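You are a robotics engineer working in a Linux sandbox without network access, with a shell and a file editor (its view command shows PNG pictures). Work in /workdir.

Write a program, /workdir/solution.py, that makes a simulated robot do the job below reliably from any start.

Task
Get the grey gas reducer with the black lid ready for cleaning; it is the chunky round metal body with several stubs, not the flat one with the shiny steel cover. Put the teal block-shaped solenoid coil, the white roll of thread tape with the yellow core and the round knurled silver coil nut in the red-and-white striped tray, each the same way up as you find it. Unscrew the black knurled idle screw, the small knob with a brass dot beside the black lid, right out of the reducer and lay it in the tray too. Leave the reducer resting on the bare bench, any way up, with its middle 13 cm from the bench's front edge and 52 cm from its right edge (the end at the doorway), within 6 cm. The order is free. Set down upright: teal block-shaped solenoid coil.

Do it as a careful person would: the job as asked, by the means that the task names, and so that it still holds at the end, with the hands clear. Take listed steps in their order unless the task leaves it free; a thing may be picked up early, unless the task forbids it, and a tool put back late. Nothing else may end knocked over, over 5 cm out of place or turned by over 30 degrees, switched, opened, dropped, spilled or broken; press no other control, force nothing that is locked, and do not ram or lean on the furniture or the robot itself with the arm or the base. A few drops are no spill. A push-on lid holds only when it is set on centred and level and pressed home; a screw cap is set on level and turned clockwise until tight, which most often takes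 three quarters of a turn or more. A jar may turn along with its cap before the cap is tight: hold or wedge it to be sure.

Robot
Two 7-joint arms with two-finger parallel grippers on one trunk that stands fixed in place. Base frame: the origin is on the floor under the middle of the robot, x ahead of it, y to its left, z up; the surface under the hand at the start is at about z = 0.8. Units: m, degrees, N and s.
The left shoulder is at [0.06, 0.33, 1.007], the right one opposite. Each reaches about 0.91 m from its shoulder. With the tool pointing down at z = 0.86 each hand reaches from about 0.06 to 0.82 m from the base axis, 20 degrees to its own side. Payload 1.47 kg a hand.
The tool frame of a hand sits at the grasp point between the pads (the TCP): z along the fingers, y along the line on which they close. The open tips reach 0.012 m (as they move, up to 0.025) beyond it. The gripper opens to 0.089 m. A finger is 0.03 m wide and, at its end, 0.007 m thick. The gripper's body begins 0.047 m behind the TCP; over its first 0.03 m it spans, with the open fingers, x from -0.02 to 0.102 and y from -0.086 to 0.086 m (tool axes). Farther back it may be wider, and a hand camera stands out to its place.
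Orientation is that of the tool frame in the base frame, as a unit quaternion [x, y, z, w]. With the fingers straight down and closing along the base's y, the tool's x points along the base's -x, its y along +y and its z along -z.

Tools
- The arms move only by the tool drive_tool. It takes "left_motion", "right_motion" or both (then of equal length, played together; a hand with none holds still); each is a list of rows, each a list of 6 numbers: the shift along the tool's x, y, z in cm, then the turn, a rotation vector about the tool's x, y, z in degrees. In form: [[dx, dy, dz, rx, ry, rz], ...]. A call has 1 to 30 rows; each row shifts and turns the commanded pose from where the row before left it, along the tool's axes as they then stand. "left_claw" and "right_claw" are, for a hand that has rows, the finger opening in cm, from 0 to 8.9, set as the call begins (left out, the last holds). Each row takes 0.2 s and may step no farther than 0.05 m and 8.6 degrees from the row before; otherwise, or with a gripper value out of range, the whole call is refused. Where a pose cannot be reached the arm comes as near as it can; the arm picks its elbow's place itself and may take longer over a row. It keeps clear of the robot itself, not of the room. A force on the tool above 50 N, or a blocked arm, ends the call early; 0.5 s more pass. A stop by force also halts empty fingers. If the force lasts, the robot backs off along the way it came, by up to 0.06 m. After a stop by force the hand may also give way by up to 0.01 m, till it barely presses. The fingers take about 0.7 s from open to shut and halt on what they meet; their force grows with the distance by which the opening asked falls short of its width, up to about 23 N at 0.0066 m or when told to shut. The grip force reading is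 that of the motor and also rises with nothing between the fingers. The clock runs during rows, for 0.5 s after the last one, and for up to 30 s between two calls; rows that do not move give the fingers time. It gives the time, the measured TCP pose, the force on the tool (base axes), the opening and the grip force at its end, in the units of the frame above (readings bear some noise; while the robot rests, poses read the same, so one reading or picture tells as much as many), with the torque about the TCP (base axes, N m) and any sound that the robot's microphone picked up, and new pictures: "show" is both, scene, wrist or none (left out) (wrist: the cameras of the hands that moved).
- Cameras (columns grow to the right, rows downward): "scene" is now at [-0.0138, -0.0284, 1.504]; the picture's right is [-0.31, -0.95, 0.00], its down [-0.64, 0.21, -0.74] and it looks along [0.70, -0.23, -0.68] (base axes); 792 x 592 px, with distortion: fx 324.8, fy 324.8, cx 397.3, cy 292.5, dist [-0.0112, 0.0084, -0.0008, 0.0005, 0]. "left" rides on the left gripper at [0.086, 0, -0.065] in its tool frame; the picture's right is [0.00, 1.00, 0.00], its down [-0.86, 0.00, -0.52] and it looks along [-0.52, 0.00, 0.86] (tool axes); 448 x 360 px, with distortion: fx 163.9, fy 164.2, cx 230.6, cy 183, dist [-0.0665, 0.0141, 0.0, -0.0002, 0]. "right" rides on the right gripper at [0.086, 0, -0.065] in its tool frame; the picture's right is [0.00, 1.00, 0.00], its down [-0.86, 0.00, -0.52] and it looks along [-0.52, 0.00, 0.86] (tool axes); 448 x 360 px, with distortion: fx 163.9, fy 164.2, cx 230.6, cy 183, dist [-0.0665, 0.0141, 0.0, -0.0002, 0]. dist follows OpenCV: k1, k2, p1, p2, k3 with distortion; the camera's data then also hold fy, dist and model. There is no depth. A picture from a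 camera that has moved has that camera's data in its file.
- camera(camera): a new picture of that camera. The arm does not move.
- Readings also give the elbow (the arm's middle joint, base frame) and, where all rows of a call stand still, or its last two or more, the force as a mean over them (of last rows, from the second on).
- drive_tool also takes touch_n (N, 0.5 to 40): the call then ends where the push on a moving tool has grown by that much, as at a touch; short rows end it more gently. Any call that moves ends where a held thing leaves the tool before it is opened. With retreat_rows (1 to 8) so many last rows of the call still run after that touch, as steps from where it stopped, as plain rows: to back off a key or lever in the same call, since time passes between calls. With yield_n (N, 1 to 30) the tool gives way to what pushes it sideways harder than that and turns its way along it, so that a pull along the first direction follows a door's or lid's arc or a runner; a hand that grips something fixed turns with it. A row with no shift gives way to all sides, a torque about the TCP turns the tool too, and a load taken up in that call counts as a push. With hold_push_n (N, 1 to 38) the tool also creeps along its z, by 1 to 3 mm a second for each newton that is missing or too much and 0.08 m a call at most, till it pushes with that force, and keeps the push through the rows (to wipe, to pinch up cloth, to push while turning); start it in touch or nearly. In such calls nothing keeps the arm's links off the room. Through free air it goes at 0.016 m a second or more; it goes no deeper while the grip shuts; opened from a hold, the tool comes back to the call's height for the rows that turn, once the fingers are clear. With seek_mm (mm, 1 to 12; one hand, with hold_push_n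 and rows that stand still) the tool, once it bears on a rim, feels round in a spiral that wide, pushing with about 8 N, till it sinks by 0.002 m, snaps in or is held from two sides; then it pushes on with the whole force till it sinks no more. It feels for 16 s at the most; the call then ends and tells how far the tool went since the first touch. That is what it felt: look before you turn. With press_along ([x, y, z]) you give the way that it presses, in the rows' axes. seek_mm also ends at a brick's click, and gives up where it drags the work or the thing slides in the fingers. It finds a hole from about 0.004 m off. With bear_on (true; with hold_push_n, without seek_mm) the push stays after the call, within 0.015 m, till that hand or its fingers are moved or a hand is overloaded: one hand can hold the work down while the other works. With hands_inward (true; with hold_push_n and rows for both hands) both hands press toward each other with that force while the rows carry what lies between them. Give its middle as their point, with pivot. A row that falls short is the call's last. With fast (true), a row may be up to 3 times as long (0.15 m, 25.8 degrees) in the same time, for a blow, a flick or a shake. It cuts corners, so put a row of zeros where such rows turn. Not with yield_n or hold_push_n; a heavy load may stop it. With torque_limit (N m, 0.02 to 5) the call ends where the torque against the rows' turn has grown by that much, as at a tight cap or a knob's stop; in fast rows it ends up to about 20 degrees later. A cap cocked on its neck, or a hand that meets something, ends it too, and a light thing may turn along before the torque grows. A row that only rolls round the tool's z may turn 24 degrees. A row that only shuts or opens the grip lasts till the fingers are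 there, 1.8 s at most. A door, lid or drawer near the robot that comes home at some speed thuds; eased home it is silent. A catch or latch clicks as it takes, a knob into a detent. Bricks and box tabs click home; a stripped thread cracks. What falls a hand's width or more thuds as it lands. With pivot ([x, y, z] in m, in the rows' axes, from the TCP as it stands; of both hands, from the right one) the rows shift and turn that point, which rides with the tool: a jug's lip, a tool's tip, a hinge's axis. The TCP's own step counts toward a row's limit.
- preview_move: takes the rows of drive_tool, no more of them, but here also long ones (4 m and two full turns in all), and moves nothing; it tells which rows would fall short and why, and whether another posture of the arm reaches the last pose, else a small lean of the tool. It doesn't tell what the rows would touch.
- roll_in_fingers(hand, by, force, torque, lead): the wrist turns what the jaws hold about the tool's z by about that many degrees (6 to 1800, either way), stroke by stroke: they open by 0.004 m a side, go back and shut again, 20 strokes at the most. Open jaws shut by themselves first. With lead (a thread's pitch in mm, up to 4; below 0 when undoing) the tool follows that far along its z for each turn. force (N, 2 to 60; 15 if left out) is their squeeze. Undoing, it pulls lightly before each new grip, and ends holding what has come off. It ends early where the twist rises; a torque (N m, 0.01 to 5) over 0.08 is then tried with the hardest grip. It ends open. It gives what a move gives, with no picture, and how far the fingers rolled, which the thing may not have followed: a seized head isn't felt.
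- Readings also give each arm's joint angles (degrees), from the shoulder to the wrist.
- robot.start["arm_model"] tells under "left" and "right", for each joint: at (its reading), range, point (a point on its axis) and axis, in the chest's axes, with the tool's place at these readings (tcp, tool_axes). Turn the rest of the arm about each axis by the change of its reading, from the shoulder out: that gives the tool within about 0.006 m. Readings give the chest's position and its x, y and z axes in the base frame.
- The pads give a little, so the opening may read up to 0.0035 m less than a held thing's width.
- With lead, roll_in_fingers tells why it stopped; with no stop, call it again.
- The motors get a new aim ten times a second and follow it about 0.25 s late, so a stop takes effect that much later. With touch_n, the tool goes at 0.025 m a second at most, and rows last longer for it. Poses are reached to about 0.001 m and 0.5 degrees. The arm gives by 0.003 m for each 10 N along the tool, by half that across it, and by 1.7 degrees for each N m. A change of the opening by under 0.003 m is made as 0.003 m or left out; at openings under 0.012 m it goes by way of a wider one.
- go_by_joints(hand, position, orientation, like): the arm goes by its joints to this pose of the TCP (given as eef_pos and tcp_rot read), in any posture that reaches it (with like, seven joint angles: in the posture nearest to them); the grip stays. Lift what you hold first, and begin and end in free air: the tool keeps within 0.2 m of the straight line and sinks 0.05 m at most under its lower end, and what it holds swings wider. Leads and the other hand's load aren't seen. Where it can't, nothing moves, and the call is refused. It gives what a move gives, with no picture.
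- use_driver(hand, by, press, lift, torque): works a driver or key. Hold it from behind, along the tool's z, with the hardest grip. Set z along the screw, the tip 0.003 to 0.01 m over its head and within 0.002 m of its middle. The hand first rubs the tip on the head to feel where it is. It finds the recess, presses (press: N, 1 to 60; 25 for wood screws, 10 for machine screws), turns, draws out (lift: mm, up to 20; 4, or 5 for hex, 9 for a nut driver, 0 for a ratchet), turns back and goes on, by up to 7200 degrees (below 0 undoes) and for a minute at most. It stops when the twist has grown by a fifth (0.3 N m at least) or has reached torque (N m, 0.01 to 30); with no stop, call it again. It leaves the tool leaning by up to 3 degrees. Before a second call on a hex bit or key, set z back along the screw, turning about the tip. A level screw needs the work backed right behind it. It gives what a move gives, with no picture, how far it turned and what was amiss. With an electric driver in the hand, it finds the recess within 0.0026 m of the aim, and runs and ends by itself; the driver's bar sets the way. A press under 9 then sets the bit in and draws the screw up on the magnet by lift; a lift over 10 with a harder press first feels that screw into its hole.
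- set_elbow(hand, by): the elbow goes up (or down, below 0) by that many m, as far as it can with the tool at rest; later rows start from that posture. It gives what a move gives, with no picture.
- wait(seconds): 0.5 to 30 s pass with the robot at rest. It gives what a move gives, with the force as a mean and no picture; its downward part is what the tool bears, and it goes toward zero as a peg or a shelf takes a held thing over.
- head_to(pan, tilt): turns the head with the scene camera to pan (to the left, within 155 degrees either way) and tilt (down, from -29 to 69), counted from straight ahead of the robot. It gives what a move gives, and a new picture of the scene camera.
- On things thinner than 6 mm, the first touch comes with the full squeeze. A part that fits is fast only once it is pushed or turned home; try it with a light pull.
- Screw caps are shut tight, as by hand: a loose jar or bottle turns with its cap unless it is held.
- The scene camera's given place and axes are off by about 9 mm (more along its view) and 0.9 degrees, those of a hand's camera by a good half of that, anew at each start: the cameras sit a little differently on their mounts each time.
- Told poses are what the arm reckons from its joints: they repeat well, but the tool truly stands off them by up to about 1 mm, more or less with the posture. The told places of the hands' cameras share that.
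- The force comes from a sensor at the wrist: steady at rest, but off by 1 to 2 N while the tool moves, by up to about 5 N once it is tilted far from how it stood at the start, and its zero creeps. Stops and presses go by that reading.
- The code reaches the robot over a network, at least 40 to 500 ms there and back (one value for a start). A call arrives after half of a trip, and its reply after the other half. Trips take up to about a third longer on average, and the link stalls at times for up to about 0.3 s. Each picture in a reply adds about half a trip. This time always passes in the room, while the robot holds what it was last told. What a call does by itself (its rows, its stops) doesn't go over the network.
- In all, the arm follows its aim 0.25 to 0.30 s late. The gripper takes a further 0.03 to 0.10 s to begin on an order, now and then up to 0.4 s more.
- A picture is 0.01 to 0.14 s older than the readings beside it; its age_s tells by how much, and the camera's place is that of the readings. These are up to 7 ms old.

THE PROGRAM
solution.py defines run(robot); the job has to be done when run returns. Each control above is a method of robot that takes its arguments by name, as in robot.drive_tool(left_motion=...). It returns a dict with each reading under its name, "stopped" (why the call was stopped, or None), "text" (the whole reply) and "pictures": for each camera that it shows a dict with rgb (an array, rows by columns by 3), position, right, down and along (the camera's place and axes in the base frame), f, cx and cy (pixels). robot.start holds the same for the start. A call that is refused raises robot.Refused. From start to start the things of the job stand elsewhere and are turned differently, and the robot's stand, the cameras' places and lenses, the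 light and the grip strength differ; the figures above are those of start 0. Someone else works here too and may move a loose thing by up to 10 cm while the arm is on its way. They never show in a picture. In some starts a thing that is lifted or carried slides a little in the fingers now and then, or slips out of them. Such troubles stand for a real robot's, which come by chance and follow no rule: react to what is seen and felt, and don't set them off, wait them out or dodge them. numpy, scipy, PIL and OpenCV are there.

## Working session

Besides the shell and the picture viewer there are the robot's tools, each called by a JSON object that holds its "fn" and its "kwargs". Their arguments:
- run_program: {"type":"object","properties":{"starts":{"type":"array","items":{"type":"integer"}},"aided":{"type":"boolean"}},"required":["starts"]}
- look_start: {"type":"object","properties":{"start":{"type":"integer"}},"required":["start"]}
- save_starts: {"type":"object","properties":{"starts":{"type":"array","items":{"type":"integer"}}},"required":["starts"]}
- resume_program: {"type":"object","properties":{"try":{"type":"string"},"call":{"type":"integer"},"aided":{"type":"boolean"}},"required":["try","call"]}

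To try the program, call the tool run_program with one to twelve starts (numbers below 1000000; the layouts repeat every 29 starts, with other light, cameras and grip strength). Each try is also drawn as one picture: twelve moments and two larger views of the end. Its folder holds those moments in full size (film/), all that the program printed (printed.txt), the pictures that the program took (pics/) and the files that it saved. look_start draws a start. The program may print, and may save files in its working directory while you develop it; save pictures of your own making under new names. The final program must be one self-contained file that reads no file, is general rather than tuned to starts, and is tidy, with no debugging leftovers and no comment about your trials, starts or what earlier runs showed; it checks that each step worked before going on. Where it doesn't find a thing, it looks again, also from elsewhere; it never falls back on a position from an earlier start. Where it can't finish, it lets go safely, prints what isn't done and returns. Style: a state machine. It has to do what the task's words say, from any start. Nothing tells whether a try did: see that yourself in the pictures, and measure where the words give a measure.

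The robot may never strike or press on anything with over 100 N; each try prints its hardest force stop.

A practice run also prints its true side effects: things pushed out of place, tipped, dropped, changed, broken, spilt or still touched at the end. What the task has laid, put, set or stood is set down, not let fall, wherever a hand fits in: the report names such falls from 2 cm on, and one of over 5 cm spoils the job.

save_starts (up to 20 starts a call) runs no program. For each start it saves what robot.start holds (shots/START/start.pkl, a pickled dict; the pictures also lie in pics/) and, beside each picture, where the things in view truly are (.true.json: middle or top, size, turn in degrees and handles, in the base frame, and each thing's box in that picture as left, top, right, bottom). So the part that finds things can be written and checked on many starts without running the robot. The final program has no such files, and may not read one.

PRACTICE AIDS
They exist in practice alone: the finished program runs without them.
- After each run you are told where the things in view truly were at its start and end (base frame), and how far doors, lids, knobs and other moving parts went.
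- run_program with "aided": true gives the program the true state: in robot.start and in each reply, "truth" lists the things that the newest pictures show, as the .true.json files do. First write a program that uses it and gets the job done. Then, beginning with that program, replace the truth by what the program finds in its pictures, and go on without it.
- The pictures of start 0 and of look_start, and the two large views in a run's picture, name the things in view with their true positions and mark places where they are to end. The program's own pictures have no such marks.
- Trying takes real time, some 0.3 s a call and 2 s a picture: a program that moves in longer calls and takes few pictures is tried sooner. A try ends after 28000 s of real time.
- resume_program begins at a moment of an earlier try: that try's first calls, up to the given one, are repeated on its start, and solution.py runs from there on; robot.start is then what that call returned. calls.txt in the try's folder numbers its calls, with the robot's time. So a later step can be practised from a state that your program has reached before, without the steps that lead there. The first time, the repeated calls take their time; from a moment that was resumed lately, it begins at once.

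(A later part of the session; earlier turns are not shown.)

```bash
cd /workdir; cat src/40_plan.py dev/devhead.py dev/build.py
```

```text
# ---------------------------------------------------------------- planning

Grasp = namedtuple("Grasp", "arm pose opening")
# A thing in the fingers: its surface in the tool frame, and the tool's pose in the frame of the thing as it will rest.
Hold = namedtuple("Hold", "name width load tool")
GRASP_PLAY, RELEASE_PLAY = 0.020, 0.007  # by how much the fingers stand wider than a thing
HOVER = 0.075
KNOB_DEPTH = 0.017  # from the TCP to the top of the knob while it is screwed in


def is_upright(pose):
    return tilt_of(pose.R) < 1


def in_tray(pose, tray):
    return bool((abs(relative(pose, tray).p[:2]) < TRAY_INSIDE).all())


def hold_of(name, pose, tool, width):
    return Hold(name, width, placed(SURFACES[name], relative(pose, tool)), relative(tool, pose))


def drawn_screw(width):
    """The screw as it comes out of the reducer. It is laid down tip first, leaning, and sinks onto its side."""
    middle = KNOB_DEPTH - THREAD_LENGTH + KNOB_HALF
    load = placed(SURFACES["screw"], Pose(middle * Z, turn_about(Y, -90)))
    tip = Pose(SCREW_TIP * X + (0.002 - PARTS["screw"].height / 2) * Z, downward(0, 40))
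    return Hold("screw", width, load, backed(tip, middle + SCREW_TIP))


def knob_grip(reducer, roll):
    return compose(reducer, Pose(KNOB_TOP + KNOB_DEPTH * Z, downward(0) @ rz(20 + roll)))


def drum_grip(reducer):
    return compose(reducer, Pose(DRUM_GRIP, downward(0)))


def above_bench(hand, pose):
    body = hand[hand[:, 2] < -0.04]
    return (placed(body[:, :3], pose)[:, 2] - body[:, 3]).min() > MAT_Z + 0.005


def seated(name, pose, R, opening):
    """The tool pose, turned by R, that has the part as deep between the pads as the ground allows, both as it lies
    and once it is upright; and by how much the pads reach past its middle."""
    part = PARTS[name]
    aside = np.linspace(-0.013, 0.013, 27)
    depth = np.full(len(aside), 0.013)
    for up, height in ((R[2], pose.p[2] - foot_of(name, pose)), ((pose.R.T @ R)[2], part.height / 2)):
        corners = 0.015 * abs(up[0]) + aside * up[0] + (opening / 2 + 0.007) * abs(up[1])
        depth = np.minimum(depth, (height - 0.002 - corners) / -up[2])
    reach = np.minimum(depth, 0.015 - abs(aside))
    best = np.argmax(reach - 0.01 * abs(aside))
    return Pose(pose.p - R @ [aside[best], 0, fingertip(part.width) - depth[best]], R), reach[best]


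def part_grasps(name, pose, arms, obstacles):
    """The grasps that have room round a part, the best first."""
    opening = PARTS[name].width + GRASP_PLAY
    if name in ROUND_PARTS:
        headings = range(0, 360, 15)
    elif is_upright(pose):
        headings = (0, 180)
    else:
        headings, opening = (0, 90, 180, 270), opening + 0.022  # room for the terminals
    hand, options = hand_shape(opening), []
    for heading, tilt in itertools.product(headings, (0, 15, 30, 45) if is_upright(pose) else range(-20, 75, 10)):
        R = pose.R @ downward(heading, tilt)
        lean = 180 - tilt_of(R)
        if lean > 75:
            continue
        tool, reach = seated(name, pose, R, opening)
        room = obstacles.clearance(hand, [backed(tool, back) for back in (0.0, 0.012, 0.025, 0.05, HOVER)])
        for arm in arms:
            twist = abs(wrap(heading_of(R) - arm.bearing(tool)))
            if reach > 0.002 and room > 0.001 and twist < 160 and above_bench(hand, tool):
                cost = (0.0002 * (abs(tilt) + lean) + 0.00005 * twist + 0.012 * (arm.side > 0)
                        - min(room, 0.025) - 2 * min(reach, 0.006))
                options.append((cost, Grasp(arm, tool, opening)))
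    return [grasp for _, grasp in sorted(options, key=lambda option: option[0])]


def places(name, ground, wanted, limits, attitudes, obstacles):
    """Poses with room for a thing on the level of ground, within limits of it and near wanted, each with a cost."""
    steps = np.arange(-36, 37) * 0.004
    grid = np.add(wanted, np.stack(np.meshgrid(steps, steps), -1).reshape(-1, 2))
    grid = grid[(abs(grid) <= limits).all(1)]
    body, found, points = as_spheres(SURFACES[name]), [], 0
    upright = [standing(name, ground.R @ attitude, np.zeros(3)) for attitude in attitudes]
    for offset in grid[np.argsort(np.linalg.norm(grid - wanted, axis=1))]:
        poses = [shifted(pose, placed(np.append(offset, 0), ground)) for pose in upright]
        rooms = [obstacles.clearance(body, [pose]) for pose in (poses[:1] if name in ROUND_PARTS else poses)]
        found += [(pose, 0.15 * np.linalg.norm(offset - wanted) - min(room, 0.005))
                  for pose, room in zip(poses, itertools.cycle(rooms)) if room > 0.003]
        points += max(rooms) > 0.003
        if points == 24:
            break
    return found


def tray_places(name, tray, obstacles):
    part, turns = PARTS[name], range(0, 360, 15 if name in ROUND_PARTS else 90)
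    return places(name, shifted(tray, TRAY_FLOOR * Z), part.slot, TRAY_INSIDE - part.width / 2,
                  [rz(turn) for turn in turns], obstacles)


def bench_places(name, goal, obstacles):
    """Places on the bare bench round the goal: for the reducer, or for standing a part up."""
    if name == "reducer":
        return places(name, goal, (0, 0), (0.025, 0.036), [rz(turn) @ REDUCER_STANCE.R for turn in (198, 183, 213)],
                      obstacles)
    return places(name, goal, (0.04, -0.04), (0.08, 0.14), [rz(turn) for turn in range(0, 360, 30)], obstacles)


def carry_way(arm, start, joints, release, hold, obstacles):
    """The lowest clear way from start to a pose above the release, or None."""
    end = arm.posture(release)
    if end is None:
        return None
    step, turn, lowest = (0.012, 3.0, 0.015) if hold.name == "reducer" else (0.02, 5.0, 0.028)
    straight = [start] + between(start, release, step, turn, arm.winding(release, end) - arm.winding(start, joints))
    feet = np.array([placed(hold.load, pose)[:, 2].min() for pose in straight]) - MAT_Z
    sinking = np.clip(1 - np.arange(len(straight)) / max(len(straight) / 2, 4), 0, 1)
    shape = np.vstack([hand_shape(hold.width), as_spheres(hold.load)])
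    for lift in np.arange(lowest, 0.12, 0.008):
        rises = lift + max(feet[0] - lift, 0) * sinking - feet
        way = [shifted(pose, rise * Z) for pose, rise in zip(straight, rises)]
        if obstacles.clearance(shape, way[:1]) < 0.001 and lift > lowest + 0.02:
            return None
        if obstacles.clearance(shape, way[:3]) > 0.002 and obstacles.clearance(shape, way[3:] or way) > 0.007:
            way = between(start, way[0], step / 2.5, turn) + way
            return None if arm.follows(way[::2] + [release], joints) is None else way
    return None


def plan_carry(arm, start, joints, hold, targets, obstacles):
    """The pose at which the held thing rests at the best of the targets and the way there, or None."""
    hand, options = hand_shape(hold.width + RELEASE_PLAY), []
    for target, cost in targets:
        release = compose(target, hold.tool)
        heading = heading_of(release.R)
        room = obstacles.clearance(hand, [release, shifted(release, 0.02 * Z)])
        if room > 0 and abs(wrap(heading - arm.bearing(release))) < 160 and above_bench(hand, release):
            turn = 0 if hold.name == "reducer" else abs(wrap(heading - heading_of(start.R)))
            options.append((cost - min(room, 0.008) + 0.00001 * turn, release))
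    tried = Counter()
    for _, release in sorted(options, key=lambda option: option[0]):
        heading = round(heading_of(release.R))
        tried[heading] += 1
        way = carry_way(arm, start, joints, release, hold, obstacles) if tried[heading] <= 2 else None
        if way:
            return release, way
    return None


def plan_grasp(name, pose, arms, targets, obstacles):
    """The best grasp from which the part can be taken to one of the targets, or None."""
    for grasp in part_grasps(name, pose, arms, obstacles)[:40]:
        joints = grasp.arm.follows([grasp.pose], grasp.arm.posture(backed(grasp.pose, HOVER)))
        hold = hold_of(name, pose, grasp.pose, grasp.opening - GRASP_PLAY)
        if joints is not None and plan_carry(grasp.arm, grasp.pose, joints, hold, targets, obstacles):
            return grasp
    return None

import pickle as _pickle
import sys as _sys
TRUTH = {}
NOW = [0.0]
LAST = [None]
LOGFILE = [None]
NAMES = {'teal solenoid coil': 'coil', 'thread tape spool': 'tape', 'knurled coil nut': 'nut', 'striped card tray': 'tray',
         'black-lidded gas reducer': 'reducer', 'black knurled idle screw': 'screw'}
np.set_printoptions(suppress=True, linewidth=200)


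def log(*a):
    if LOGFILE[0]:
        with open(LOGFILE[0], 'a') as f:
            print('%6.1f' % NOW[0], *a, file=f)
    else:
        print(*a)


def dev_reply(r):
    NOW[0] = r.get('time_s', NOW[0])
    if 'time_s' in r:
        LAST[0] = r
    if r.get('sound'):
        log('SOUND', r['sound'])
    for t in r.get('truth', []) or []:
        if 'centre' in t and 'yaw' in t and 'bolt' not in t['name']:
            n = NAMES.get(t['name'], t['name'])
            old = TRUTH.get(n)
            if old is not None and (np.linalg.norm(np.subtract(old['centre'], t['centre'])) > 0.004 or abs(wrap(old['yaw'] - t['yaw'])) > 5 or abs(old['tilt'] - t['tilt']) > 4):
                log('   ~', n, old['centre'], old['yaw'], old['tilt'], '->', t['centre'], t['yaw'], t['tilt'])
            TRUTH[n] = t


class Spy:
    def __init__(self, robot, quiet=False):
        self._r = robot
        self.n = 0
        LOGFILE[0] = None if quiet else 'log.txt'
        dev_reply(robot.start)

    def __getattr__(self, k):
        return getattr(self._r, k)

    def camera(self, **k):
        r = self._r.camera(**k)
        self.n += 1
        dev_reply(r)
        f, chain, job = _sys._getframe(1), [], None
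        while f is not None and f.f_code.co_name != 'run':
            chain.append(f.f_code.co_name)
            f = f.f_back
        job = f.f_locals.get('self') if f is not None else None
        h = k['camera']
        rec = dict(cam=h, chain=chain, task=getattr(job, 'task', None), time=NOW[0], truth=dict(TRUTH),
                   seen=[NAMES.get(t['name'], t['name']) for t in r.get('truth', []) or []],
                   pic={a: b for a, b in r['pictures'][h].items()}, reading={a: b for a, b in LAST[0].items() if a.startswith(h)})
        rec['pic']['rgb'] = None
        rec['png'] = cv2.imencode('.png', np.ascontiguousarray(r['pictures'][h]['rgb']))[1].tobytes()
        with open('views.pkl', 'ab') as out:
            _pickle.dump(rec, out)
        return r



def tpose(name, t):
    c = np.array(t['centre'], float)
    if name == 'tray':
        return Pose(np.append(c[:2], 0.8), rz(wrap(t['yaw'] - 90, 180) + 90))
    if name == 'reducer':
        return Pose(c, rz(t['yaw']) @ turn_about((1, 0, 0), -t['tilt']))
    if name == 'coil' and t['tilt'] < 10:
        yaw = t['yaw'] - 90
        c[2] = np.mean(t['foot_top_z'])
        return Pose(c - 0.0055 * level(yaw), rz(yaw))
    if name in ('tape', 'nut'):
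        c[2] = np.mean(t['foot_top_z'])
    return Pose(c, np.eye(3))


def versus(name, pose):
    t = TRUTH.get(name)
    if t is None:
        return 'at %s yaw %.0f tilt %.0f' % (pose.p.round(3), azimuth_of(pose.R[:, 0]), tilt_of(pose.R))
    T = tpose(name, t)
    p = placed(0.009 * X, pose) if name == 'screw' else pose.p
    e = (p - T.p) * 1000
    return '%serr %s yaw %.1f tilt %.0f/%d' % ('BAD ' if np.linalg.norm(e) > 4.5 else '', e.round(1), 0 if name in ('tape', 'nut', 'screw') else wrap(azimuth_of(pose.R[:, 0]) - azimuth_of(T.R[:, 0])), tilt_of(pose.R), t['tilt'])


def dev_seen(name, best, notes, n):
    rival = max([q for q in notes if q[0] and (best is None or np.linalg.norm(q[3].p - best.p) > 0.012)], key=lambda q: q[1], default=None)
    rival = 'rival %.2f/%.0f at %s' % (rival[1], rival[2], rival[3].p.round(3)) if rival else ''
    if best is None:
        log('   missed', name, n, 'views', rival, 'truth', TRUTH.get(name, {}).get('centre'))
    else:
        q = next(q for q in notes if q[3] is best)
        log('   saw', name, n, 'views %.2f/%.0f' % (q[1], q[2]), versus(name, best), rival)


def dev_carry(job, way):
    pass
import sys,glob,re
final='final' in sys.argv
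extra=[a for a in sys.argv[1:] if a.endswith('.py')]
parts=sorted(glob.glob('/workdir/src/*.py'))
txt=''
for i,f in enumerate(parts):
    txt+=open(f).read()
    if i==0 and not final: txt+=open('/workdir/dev/devhead.py').read()
for f in extra: txt+='\n\n'+open(f).read()
if final:
    txt='\n'.join(l for l in txt.split('\n') if not l.rstrip().endswith('#DEV'))
    txt=txt.rstrip()+'\n'
out='/workdir/dev/lib.py' if 'lib' in sys.argv else '/workdir/solution.py'
open(out,'w').write(txt); compile(txt,out,'exec'); print(out,txt.count('\n'),'lines')
```

```bash
cd /workdir; cat src/50_job.py
```

```text
# ---------------------------------------------------------------- the job

class State(Enum):
    SURVEY = auto()
    CHOOSE = auto()
    SEARCH = auto()
    APPROACH_PART = auto()
    PICK_PART = auto()
    APPROACH_SCREW = auto()
    UNSCREW = auto()
    GRIP_REDUCER = auto()
    CARRY = auto()
    SET_DOWN = auto()
    RECOVER = auto()
    INSPECT = auto()
    FINISH = auto()
    DONE = auto()


TASKS = {"tape": "the thread tape is not in the tray, the right way up",
         "coil": "the solenoid coil does not stand upright in the tray",
         "nut": "the coil nut is not in the tray, the right way up",
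         "screw": "the idle screw does not lie in the tray",
         "reducer": "the reducer does not rest at its place on the bare bench"}
MOST_TRIES, MOST_SETBACKS, MOST_STROKES = 8, 25, 90
# The right camera's round over the bench, mirrored for the left: what it looks at, from where, the hand's heading.
SURVEY = [((0.42, -0.15), (0.34, -0.16, 1.20), 170), ((0.58, -0.02), (0.42, -0.08, 1.12), 150),
          ((0.60, 0.00), (0.50, 0.08, 1.12), 100), ((0.55, -0.02), (0.58, 0.06, 1.13), 50),
          ((0.52, -0.05), (0.66, -0.04, 1.14), 0), ((0.56, -0.02), (0.62, -0.17, 1.12), -45),
          ((0.58, -0.02), (0.52, -0.21, 1.10), -85), ((0.62, 0.0), (0.60, -0.08, 1.15), 10)]
WORK_AREA = np.array([0.25, -0.45]), np.array([0.92, 0.42])


class Job:
    def __init__(self, robot):
        self.link = Link(robot)
        self.right, self.left = Arm(self.link, "right"), Arm(self.link, "left")
        self.arm = self.right
        self.corner = None  # of the bench
        self.known = {}  # where each thing was last known to be
        self.doubtful = set()  # the things that may no longer be there
        self.snags = []  # where the fingers met something unknown
        self.task = self.grasp = self.view = self.hold = self.release = None
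        self.strokes, self.screw_is_out, self.inspected = 0, False, False
        self.tries, self.postponed, self.searches, self.counts = Counter(), Counter(), Counter(), Counter()

    def run(self):
        state = State.SURVEY
        while state is not State.DONE:
            log(state.name, self.task or '')  #DEV
            try:
                state = getattr(self, state.name.lower())()
            except Setback as setback:
                log('SETBACK', setback)  #DEV
                self.counts["setbacks"] += 1
                over = state is State.FINISH or self.counts["setbacks"] > MOST_SETBACKS + 3
                state = State.DONE if over else State.RECOVER
        for task in self.pending():
            print(f"Not done: {TASKS[task]}.")

    # what is known

    @property
    def goal(self):
        return compose(self.corner, Pose(GOAL_FROM_CORNER, np.eye(3)))

    def sure(self):
        return {name: pose for name, pose in self.known.items() if name not in self.doubtful}

    def obstacles(self, *without):
        surroundings = [] if self.corner is None else [placed(SURROUNDINGS, self.corner)]
        return Obstacles({name: pose for name, pose in self.known.items() if name not in without},
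                         surroundings + self.snags)

    def is_done(self, name):
        sure = self.sure()
        if name not in sure or "tray" not in sure or self.corner is None:
            return False
        pose = sure[name]
        if name == "reducer":
            return np.linalg.norm((pose.p - self.goal.p)[:2]) < 0.045 and foot_of(name, pose) < BENCH_Z + 0.008
        return is_upright(pose) and in_tray(pose, sure["tray"]) and foot_of(name, pose) < BENCH_Z + 0.011

    def pending(self):
        return [task for task in TASKS if not self.is_done(task)]

    def note(self, name, pose):
        """Records a sighting, or that the thing was not seen; returns whether it was."""
        if pose is None:
            self.doubtful.add(name)
            return False
        if name == "tray" and name in self.known and gap(pose, self.known[name])[0] > 0.006:
            for part in [part for part in PARTS if part in self.known and in_tray(self.known[part], self.known[name])]:
                self.known[part] = compose(pose, relative(self.known[part], self.known[name]))
        self.known[name] = pose
        self.doubtful.discard(name)
        self.searches[name] = 0
        return True

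    def see(self, name, *views):
        return self.note(name, track(name, self.known[name], views, self.sure()))

    # looking

    def use(self, arm):
        if arm is not self.arm:
            self.arm.park(self.obstacles())
            self.arm = arm
        return arm

    def travel(self, goal, opening=None):
        if self.hold:
            self.arm.travel(goal, self.obstacles(), load=as_spheres(self.hold.load))
        else:
            self.arm.unwind(self.obstacles())
            self.arm.travel(goal, self.obstacles(), opening)

    def look(self):
        return self.arm.look(self.hold.load if self.hold else None)

    def overview(self):
        """Pictures of the whole work area, each time from slightly other places; the first calibrate the camera."""
        arm, views = self.arm, []
        mirror = np.array([1, -arm.side, 1])
        offset = 0.03 * level(100 * self.counts["overviews", arm]) if self.counts["overviews", arm] else 0.0
        self.counts["overviews", arm] += 1
        if arm.pose.p[2] < 1.05:
            self.travel(arm.ready, WIDE_OPEN)
        for target, eye, heading in SURVEY:
            pose = looking_at(mirror * (*target, MAT_Z), mirror * eye + offset, -arm.side * heading)
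            if arm.posture(pose) is not None:
                arm.jump(pose)
                views.append(self.look())
        if arm.camera_error is None:
            arm.camera_error = mounting_error(views)
            for view in views:
                view.correct(arm.camera_error)
        return views

    def look_round(self, point, attempt=0):
        """Pictures of a place on the bench from several sides."""
        bearing = azimuth_of(point - self.arm.shoulder)
        sides = bearing - self.arm.side * (np.array([-120, -40, 40, 120]) + (0, 25, -15)[attempt % 3])
        return self.look_from(np.append(point[:2], MAT_Z + 0.01), [(side, 0.13, 0.16, side) for side in sides])

    def look_at_reducer(self, attempt=0):
        """Pictures of the reducer from the side of its stubs."""
        reducer = self.known["reducer"]
        yaw, wider = azimuth_of(reducer.R[:, 0]), 1 + 0.15 * attempt
        return self.look_from(reducer.p, [(yaw + side, wider * reach, wider * height, yaw + heading)
                                          for side, reach, height, heading
                                          in ((10, 0.17, 0.20, -25), (85, 0.12, 0.24, -5), (55, 0.17, 0.17, -5))])

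    def look_from(self, point, viewpoints):
        """Pictures from those viewpoints (side, distance, height, heading) that the hand can get to, or near to."""
        arm, views, obstacles = self.arm, [], self.obstacles()
        shape = np.vstack([hand_shape(WIDE_OPEN)] + ([as_spheres(self.hold.load)] if self.hold else []))
        for side, distance, height, heading in viewpoints:
            inward = unit((arm.shoulder - point) * [1, 1, 0])
            eyes = (point + distance * level(side) + (height + higher) * Z + nearer * inward
                    for nearer, higher in itertools.product((0.0, 0.05, 0.1, 0.16), (0.0, 0.04, 0.09)))
            poses = (looking_at(point, eye, heading) for eye in eyes)
            pose = next((pose for pose in poses if obstacles.clearance(shape, [pose]) > 0.03
                         and arm.posture(pose) is not None), None)
            try:
                if pose is not None:
                    self.travel(pose, WIDE_OPEN)
                    views.append(self.look())
            except NoWay:
                log('   no way to viewpoint', side)  #DEV
                continue
        if len(views) < 2:
            raise Setback("too few viewpoints could be reached")
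        return views

    # the states

    def survey(self):
        """Finds the bench's corner and all things that are not surely known."""
        self.counts["surveys"] += 1
        if self.counts["surveys"] == 1:
            self.left.jump(self.left.rest)
        self.use(self.right)
        views = self.overview()
        for name in LOOKS:
            if name not in self.sure() and (name != "screw" or self.screw_is_out):
                self.note(name, search(name, views, *WORK_AREA, self.sure()))
        if self.corner is None and "tray" in self.known:
            self.corner = find_corner(views, np.array([0.2, -0.8]), self.known["tray"].p[:2])
        return State.CHOOSE

    def choose(self):
        """Picks the next task, and first has whatever it needs looked for."""
        if self.counts["setbacks"] > MOST_SETBACKS:
            return State.FINISH
        if self.corner is None:
            return State.SURVEY if self.counts["surveys"] < 4 else State.FINISH
        if any(self.searches[name] < 2 + self.postponed[name] for name in self.doubtful):
            return State.SEARCH
        if self.hold:
            return State.CARRY
        if "tray" in self.doubtful:
            self.postponed["tray"] += 1
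            return State.CHOOSE if self.postponed["tray"] < 4 else State.FINISH
        open_tasks = [task for task in self.pending() if self.tries[task] < MOST_TRIES]
        if not open_tasks:
            return State.FINISH if self.inspected else State.INSPECT
        self.task = min(open_tasks, key=lambda task: self.postponed[task] + self.tries[task] // 4)
        self.tries[self.task] += 1
        self.inspected = False
        in_reducer = self.task == "screw" and not self.screw_is_out
        if ("reducer" if in_reducer else self.task) in self.doubtful:
            return self.postpone()
        if in_reducer:
            return State.APPROACH_SCREW
        return State.GRIP_REDUCER if self.task == "reducer" else State.APPROACH_PART

    def postpone(self):
        log('   POSTPONE', self.task)  #DEV
        self.postponed[self.task] += 1
        self.snags = []
        return State.CHOOSE

    def search(self):
        """Looks for a doubtful thing round its last place, and every third time over the whole bench."""
        name = min((name for name in LOOKS if name in self.doubtful), key=lambda name: self.searches[name]
                   - self.postponed[name])
        attempt = self.searches[name]
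        self.searches[name] += 1
        if name not in self.known or attempt % 3 == 2:
            views, area = self.overview(), WORK_AREA
        else:
            point = self.known[name].p
            if name == "reducer":
                self.use(self.arm if self.hold else self.right)
                views = self.look_at_reducer(1 + attempt % 3)
            else:
                views = self.look_round(point, attempt)
            area = point[:2] - 0.2, point[:2] + 0.2
        self.note(name, search(name, views, *area, self.sure()))
        return State.CHOOSE

    def targets(self, name, obstacles, on_bench):
        if on_bench:
            return bench_places(name, self.goal, obstacles)
        return tray_places(name, self.known["tray"], obstacles)

    def approach_part(self):
        name, pose = self.task, self.known[self.task]
        obstacles = self.obstacles(name)
        for on_bench in (False,) if is_upright(pose) else (False, True):
            self.grasp = plan_grasp(name, pose, (self.right, self.left), self.targets(name, obstacles, on_bench),
                                    obstacles)
            if self.grasp:
                break
        else:
            return self.postpone()
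        arm, tool, opening = self.grasp
        log('   plan', arm.name, tool.p.round(3), 'heading', round(heading_of(tool.R)), 'lean', round(180 - tilt_of(tool.R)), 'bench' * on_bench)  #DEV
        if self.use(arm).camera_error is None:
            self.overview()
        self.travel(backed(tool, HOVER), opening)
        self.view = self.look()
        return State.PICK_PART if self.follow_part(self.view) else State.CHOOSE

    def follow_part(self, *views):
        """Moves the grasp along with a fresh sighting of the part; returns whether it is still good."""
        before = self.known[self.task]
        if not self.see(self.task, *views):
            return False
        after, tool = self.known[self.task], self.grasp.pose
        turn = 0 if self.task in ROUND_PARTS else rotation_vector(after.R @ before.R.T)[2]
        self.grasp = self.grasp._replace(pose=Pose(after.p + rz(turn) @ (tool.p - before.p), rz(turn) @ tool.R))
        return np.linalg.norm(after.p - before.p) < 0.01 and abs(turn) < 15

    def pick_part(self):
        arm, name, part = self.arm, self.task, PARTS[self.task]
        arm.go(backed(self.grasp.pose, part.height + 0.012), step=0.02)
        view = self.look()
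        if not (self.follow_part(view) and self.follow_part(self.view, view)):
            arm.go(backed(self.grasp.pose, HOVER), step=0.02)
            return State.CHOOSE
        tool, opening = self.grasp.pose, self.grasp.opening
        arm.go(backed(tool, part.height + 0.006), step=0.02)
        self.doubtful.add(name)
        if arm.feel(tool):
            log('   early', (gap(arm.pose, tool)[0] * 1000).round(1), arm.force)  #DEV
            if gap(arm.pose, tool)[0] > 0.35 * part.height:
                tips = np.outer((-1, 1), (opening / 2 + 0.004) * Y) + fingertip(opening) * Z
                self.snags.append(placed(tips, arm.pose))
                raise Setback(f"the fingers met something on their way down to the {name}")
            arm.go(backed(arm.pose, 0.002))
        width = arm.grip(part.width - 0.010)
        log('   width', width, arm.force)  #DEV
        if not part.width - 0.004 < width < opening - GRASP_PLAY + 0.005:
            raise Setback(f"the fingers did not close on the {name}")
        return self.take(hold_of(name, self.known[name], arm.pose, width))

    def take(self, hold):
        self.hold, self.snags = hold, []
        self.known.pop(hold.name, None)
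        self.doubtful.discard(hold.name)
        return State.CARRY

    def let_go(self):
        """Opens the fingers and takes them away from the thing, which is to be looked at before it counts."""
        arm, hold = self.arm, self.hold
        self.hold = None
        self.known[hold.name] = compose(arm.pose, relative(Pose(np.zeros(3), np.eye(3)), hold.tool))
        self.doubtful.add(hold.name)
        if hold.name == "reducer":
            arm.grip(WIDE_OPEN)
            arm.go(backed(arm.pose, 0.10), step=0.015)
        else:
            arm.grip(hold.width + RELEASE_PLAY)
            arm.go(shifted(arm.pose, HOVER * Z), step=0.015)

    def approach_screw(self):
        arm = self.use(self.right)
        views = self.look_at_reducer()
        if not self.see("reducer", *views):
            return State.CHOOSE
        self.travel(backed(knob_grip(self.known["reducer"], 30), 0.06), PARTS["screw"].width + 0.0085)
        for roll, back in ((30, 0.06), (-30, 0.04), (30, 0.025)):
            arm.go(backed(knob_grip(self.known["reducer"], roll), back))
            views.append(self.look())
            if not self.see("reducer", views[-1]):
                raise Setback("the reducer is no longer where it was")
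        if not self.see("reducer", *views[-4:]):
            raise Setback("the reducer is no longer where it was")
        grip = knob_grip(self.known["reducer"], 30)
        arm.go(backed(grip, 0.018))
        if arm.feel(grip) and gap(arm.pose, grip)[0] > 0.003:
            self.doubtful.add("reducer")
            raise Setback("the fingers met something on their way to the screw")
        return State.UNSCREW

    def unscrew(self):
        """Turns the knob a sixth of a turn at a time, and after each stroke tries whether it comes away."""
        arm, width = self.arm, PARTS["screw"].width
        grip = arm.pose
        for stroke in range(MOST_STROKES):
            rest = arm.force
            arm.rows([STILL] * 3 + [[0, 0, 0, 0, 0, -20]] * 3 + [[0, 0, -0.12, 0, 0, 0]] + [STILL] * 3, width - 0.009)
            if stroke % 8 == 0 or stroke > 63: log('   stroke', stroke, ((arm.force - rest) @ arm.pose.R).round(1), arm.opening, ((arm.pose.p - grip.p) @ grip.R * 1000).round(1), versus('reducer', self.known['reducer']))  #DEV
            if abs(arm.opening - width) > 0.004:
                if stroke == 0 and self.strokes > 0 and arm.opening < width:
                    self.screw_is_out = True
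                    self.known["screw"] = standing("screw", np.eye(3), at_height(grip, MAT_Z).p)
                    self.doubtful.add("screw")
                raise Setback("the fingers did not close on the knob")
            self.strokes += 1
            if self.comes_away(rest):
                self.screw_is_out = True
                self.take(drawn_screw(arm.opening))
                arm.go(backed(arm.pose, 0.03), step=0.005)
                return State.CARRY
            back = [Pose(grip.p, grip.R @ rz(roll)) for roll in (-60, -60, -40, -20, 0)]
            if arm.play(back, width + 0.0085):
                raise Setback("the fingers caught on the reducer")
        raise Setback("the screw does not come out")

    def comes_away(self, rest):
        """Pulls a little further each time until something holds against it."""
        arm = self.arm
        for pull in (0.15, 0.15, 0.2):
            if (arm.force - rest) @ arm.pose.R[:, 2] > 0.8:
                return False
            arm.rows([[0, 0, -pull, 0, 0, 0]] + [STILL] * 3)
            log('   more', pull, ((arm.force - rest) @ arm.pose.R).round(1), arm.opening) if self.strokes > 64 or pull > 0.15 else None  #DEV
        return (arm.force - rest) @ arm.pose.R[:, 2] < 1.2 and arm.opening > PARTS["screw"].width - 0.004

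    def grip_reducer(self):
        arm = self.use(self.right)
        views = self.look_at_reducer()
        if not self.see("reducer", *views):
            return State.CHOOSE
        self.travel(backed(drum_grip(self.known["reducer"]), 0.10), WIDE_OPEN)
        views.append(self.look())
        if not (self.see("reducer", views[-1]) and self.see("reducer", *views)):
            return State.CHOOSE
        grip = drum_grip(self.known["reducer"])
        arm.go(backed(grip, 0.075), step=0.02)
        self.doubtful.add("reducer")
        arm.feel(grip, 4.0)
        log('   short', (gap(arm.pose, grip)[0] * 1000).round(1), gap(arm.pose, grip)[1].round(1), arm.force, arm.joints)  #DEV
        if gap(arm.pose, grip)[0] > 0.005:
            raise Setback("the fingers did not get round the reducer")
        width = arm.grip(0.05)
        log('   width', width, arm.force)  #DEV
        if abs(width - DRUM_WIDTH) > 0.007:
            raise Setback("the fingers did not close on the reducer")
        return self.take(hold_of("reducer", self.known["reducer"], arm.pose, width))

    def carry(self):
        """Takes the held thing low over the bench to above its place."""
        arm, hold, obstacles = self.arm, self.hold, self.obstacles()
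        for on_bench in (True,) if hold.name == "reducer" or "tray" in self.doubtful else (False, True):
            plan = plan_carry(arm, arm.pose, arm.joints, hold, self.targets(hold.name, obstacles, on_bench), obstacles)
            if plan:
                break
        else:
            raise NoWay(f"no way was found to carry the {hold.name}")
        self.release, way = plan
        log('   carry', 'bench' * on_bench, 'foot %.3f' % placed(hold.load, way[-1])[:, 2].min(), 'heading', round(heading_of(self.release.R)), 'slot', (relative(compose(self.release, relative(Pose(np.zeros(3), np.eye(3)), hold.tool)), self.known['tray']).p * 1000).round())  #DEV
        dev_carry(self, way)  #DEV
        arm.arrive(way)
        if arm.opening < hold.width - 0.006:
            raise Setback(f"the {hold.name} has slipped out")
        if on_bench:
            return State.SET_DOWN
        tray = track("tray", self.known["tray"], [self.look()], self.sure())
        if tray is None or gap(tray, self.known["tray"])[0] > 0.008:
            self.counts["tray moved"] += 1
            if self.counts["tray moved"] < 8:
                self.doubtful.add("tray")
                return State.CHOOSE
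        return State.SET_DOWN

    def set_down(self):
        """Lowers the held thing until it touches, lets go and looks whether it rests there."""
        arm, name, above = self.arm, self.hold.name, self.arm.pose
        target = compose(self.release, relative(Pose(np.zeros(3), np.eye(3)), self.hold.tool))
        touched = arm.feel(shifted(self.release, -0.007 * Z), {"reducer": 9.0, "screw": 1.5}.get(name, 2.5))
        log('   down', touched, ((arm.pose.p - self.release.p) * 1000).round(1), arm.force, arm.opening)  #DEV
        early = touched and arm.pose.p[2] > self.release.p[2] + 0.014
        if early and name != "reducer" and not self.counts["blocked", name]:
            self.counts["blocked", name] += 1
            arm.go(above, step=0.01)
            self.doubtful |= {"tray"} | {part for part in PARTS if self.is_done(part)}
            return State.CHOOSE
        self.let_go()
        self.known[name] = target
        self.see(name, self.look())
        return State.CHOOSE

    def recover(self):
        """Gets the hand into free air after a setback. What it still holds is set down where it is."""
        arm, hold = self.arm, self.hold
        log('   recover', arm.pose.p, arm.opening, arm.force, self.link.reading['stopped'])  #DEV
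        if hold:
            if arm.opening > hold.width - 0.006 and not self.link.has_dropped:
                arm.feel(shifted(arm.pose, (BENCH_Z - 0.005 - placed(hold.load, arm.pose)[:, 2].min()) * Z),
                         9.0 if hold.name == "reducer" else 2.5)
            self.let_go()
        elif arm.pose.p[2] < 1.0:
            arm.grip(arm.opening + 0.012)
            arm.play(between(arm.pose, backed(arm.pose, 0.09), 0.02, 7.0))
        return State.CHOOSE

    def inspect(self):
        """Looks afresh at all that has been done."""
        self.inspected = True
        self.counts["inspections"] += 1
        if self.counts["inspections"] < 4:
            self.use(self.right)
            if self.is_done("reducer"):
                self.see("reducer", *self.look_at_reducer())
            views = self.look_round(self.known["tray"].p)
            for name in ["tray"] + [part for part in PARTS if self.is_done(part)]:
                self.see(name, *views)
        return State.CHOOSE

    def finish(self):
        if self.hold:
            self.recover()
        self.arm.park(self.obstacles())
        return State.DONE


def run(robot):
    robot = Spy(robot)  #DEV
    Job(robot).run()
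```

```bash
cd /workdir; python3 dev/build.py; ls runs | tail -5; cat dev/logs.py
```

```text
/workdir/solution.py 1564 lines
015_start13
015_start14
015_start15
015_start16
015_start17
import sys,glob,re
run=sys.argv[1]; pat=re.compile(sys.argv[2] if len(sys.argv)>2 else 'SETBACK|SOUND')
for f in sorted(glob.glob(f'runs/{run}*/log.txt'),key=lambda f:(f.split('_')[0],int(re.search(r'start(\d+)',f)[1]))):
    print('==',f.split('/')[1])
    for l in open(f):
        if pat.search(l): print(l.rstrip()[:int(sys.argv[3]) if len(sys.argv)>3 else 150])
```

{"fn": "run_program", "kwargs": {"starts": [0], "aided": true}}

```text
start 0: the program ran to its end; ended at 624 s after 321 calls; force stops 0; side effects: striped tray was pushed out of place; picture: runs/016_start0/film.png
truly, at the start (base frame, m): teal solenoid coil middle [0.595, -0.002, 0.825], turned -125.0 degrees; striped card tray top [0.41, -0.07, 0.802], turned -90.0 degrees; thread tape spool middle [0.575, 0.105, 0.813], turned -152.0 degrees; knurled coil nut middle [0.655, -0.06, 0.811], turned -90.0 degrees; black-lidded gas reducer middle [0.733, 0.082, 0.857], turned 168.0 degrees; bench front strip top [0.41, 0.28, 0.8], turned -90.0 degrees; striped card tray middle [0.41, -0.07, 0.81], turned -90.0 degrees; black knurled idle screw middle [0.657, 0.069, 0.912], turned 168.0 degrees; hex key middle [0.575, -0.131, 0.807], turned -88.0 degrees
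truly, at the end (base frame, m): teal solenoid coil middle [0.418, -0.107, 0.82], turned -180.0 degrees; striped card tray top [0.347, -0.072, 0.802], turned -101.0 degrees; thread tape spool middle [0.354, -0.07, 0.812], turned -162.0 degrees; knurled coil nut middle [0.454, 0.133, 0.806], turned 21.0 degrees; black-lidded gas reducer middle [0.407, 0.172, 0.852], turned -177.0 degrees; bench front strip top [0.41, 0.28, 0.8], turned -90.0 degrees; cotton waste wad middle [0.622, 0.758, 0.82]; floral cloth middle [0.718, 0.428, 0.804], its own corners [[0.534, 0.634, 0.801], [0.549, 0.22, 0.801], [0.893, 0.22, 0.801], [0.877, 0.644, 0.801]], 84% lying open
truly, parts that move: pliers jaw turns from 0 (shut) to 32 (open) degrees: 0 at the start, 0 to 0 on the way, 0 at the end
Not done: the coil nut is not in the tray, the right way up.
Not done: the idle screw does not lie in the tray.
```

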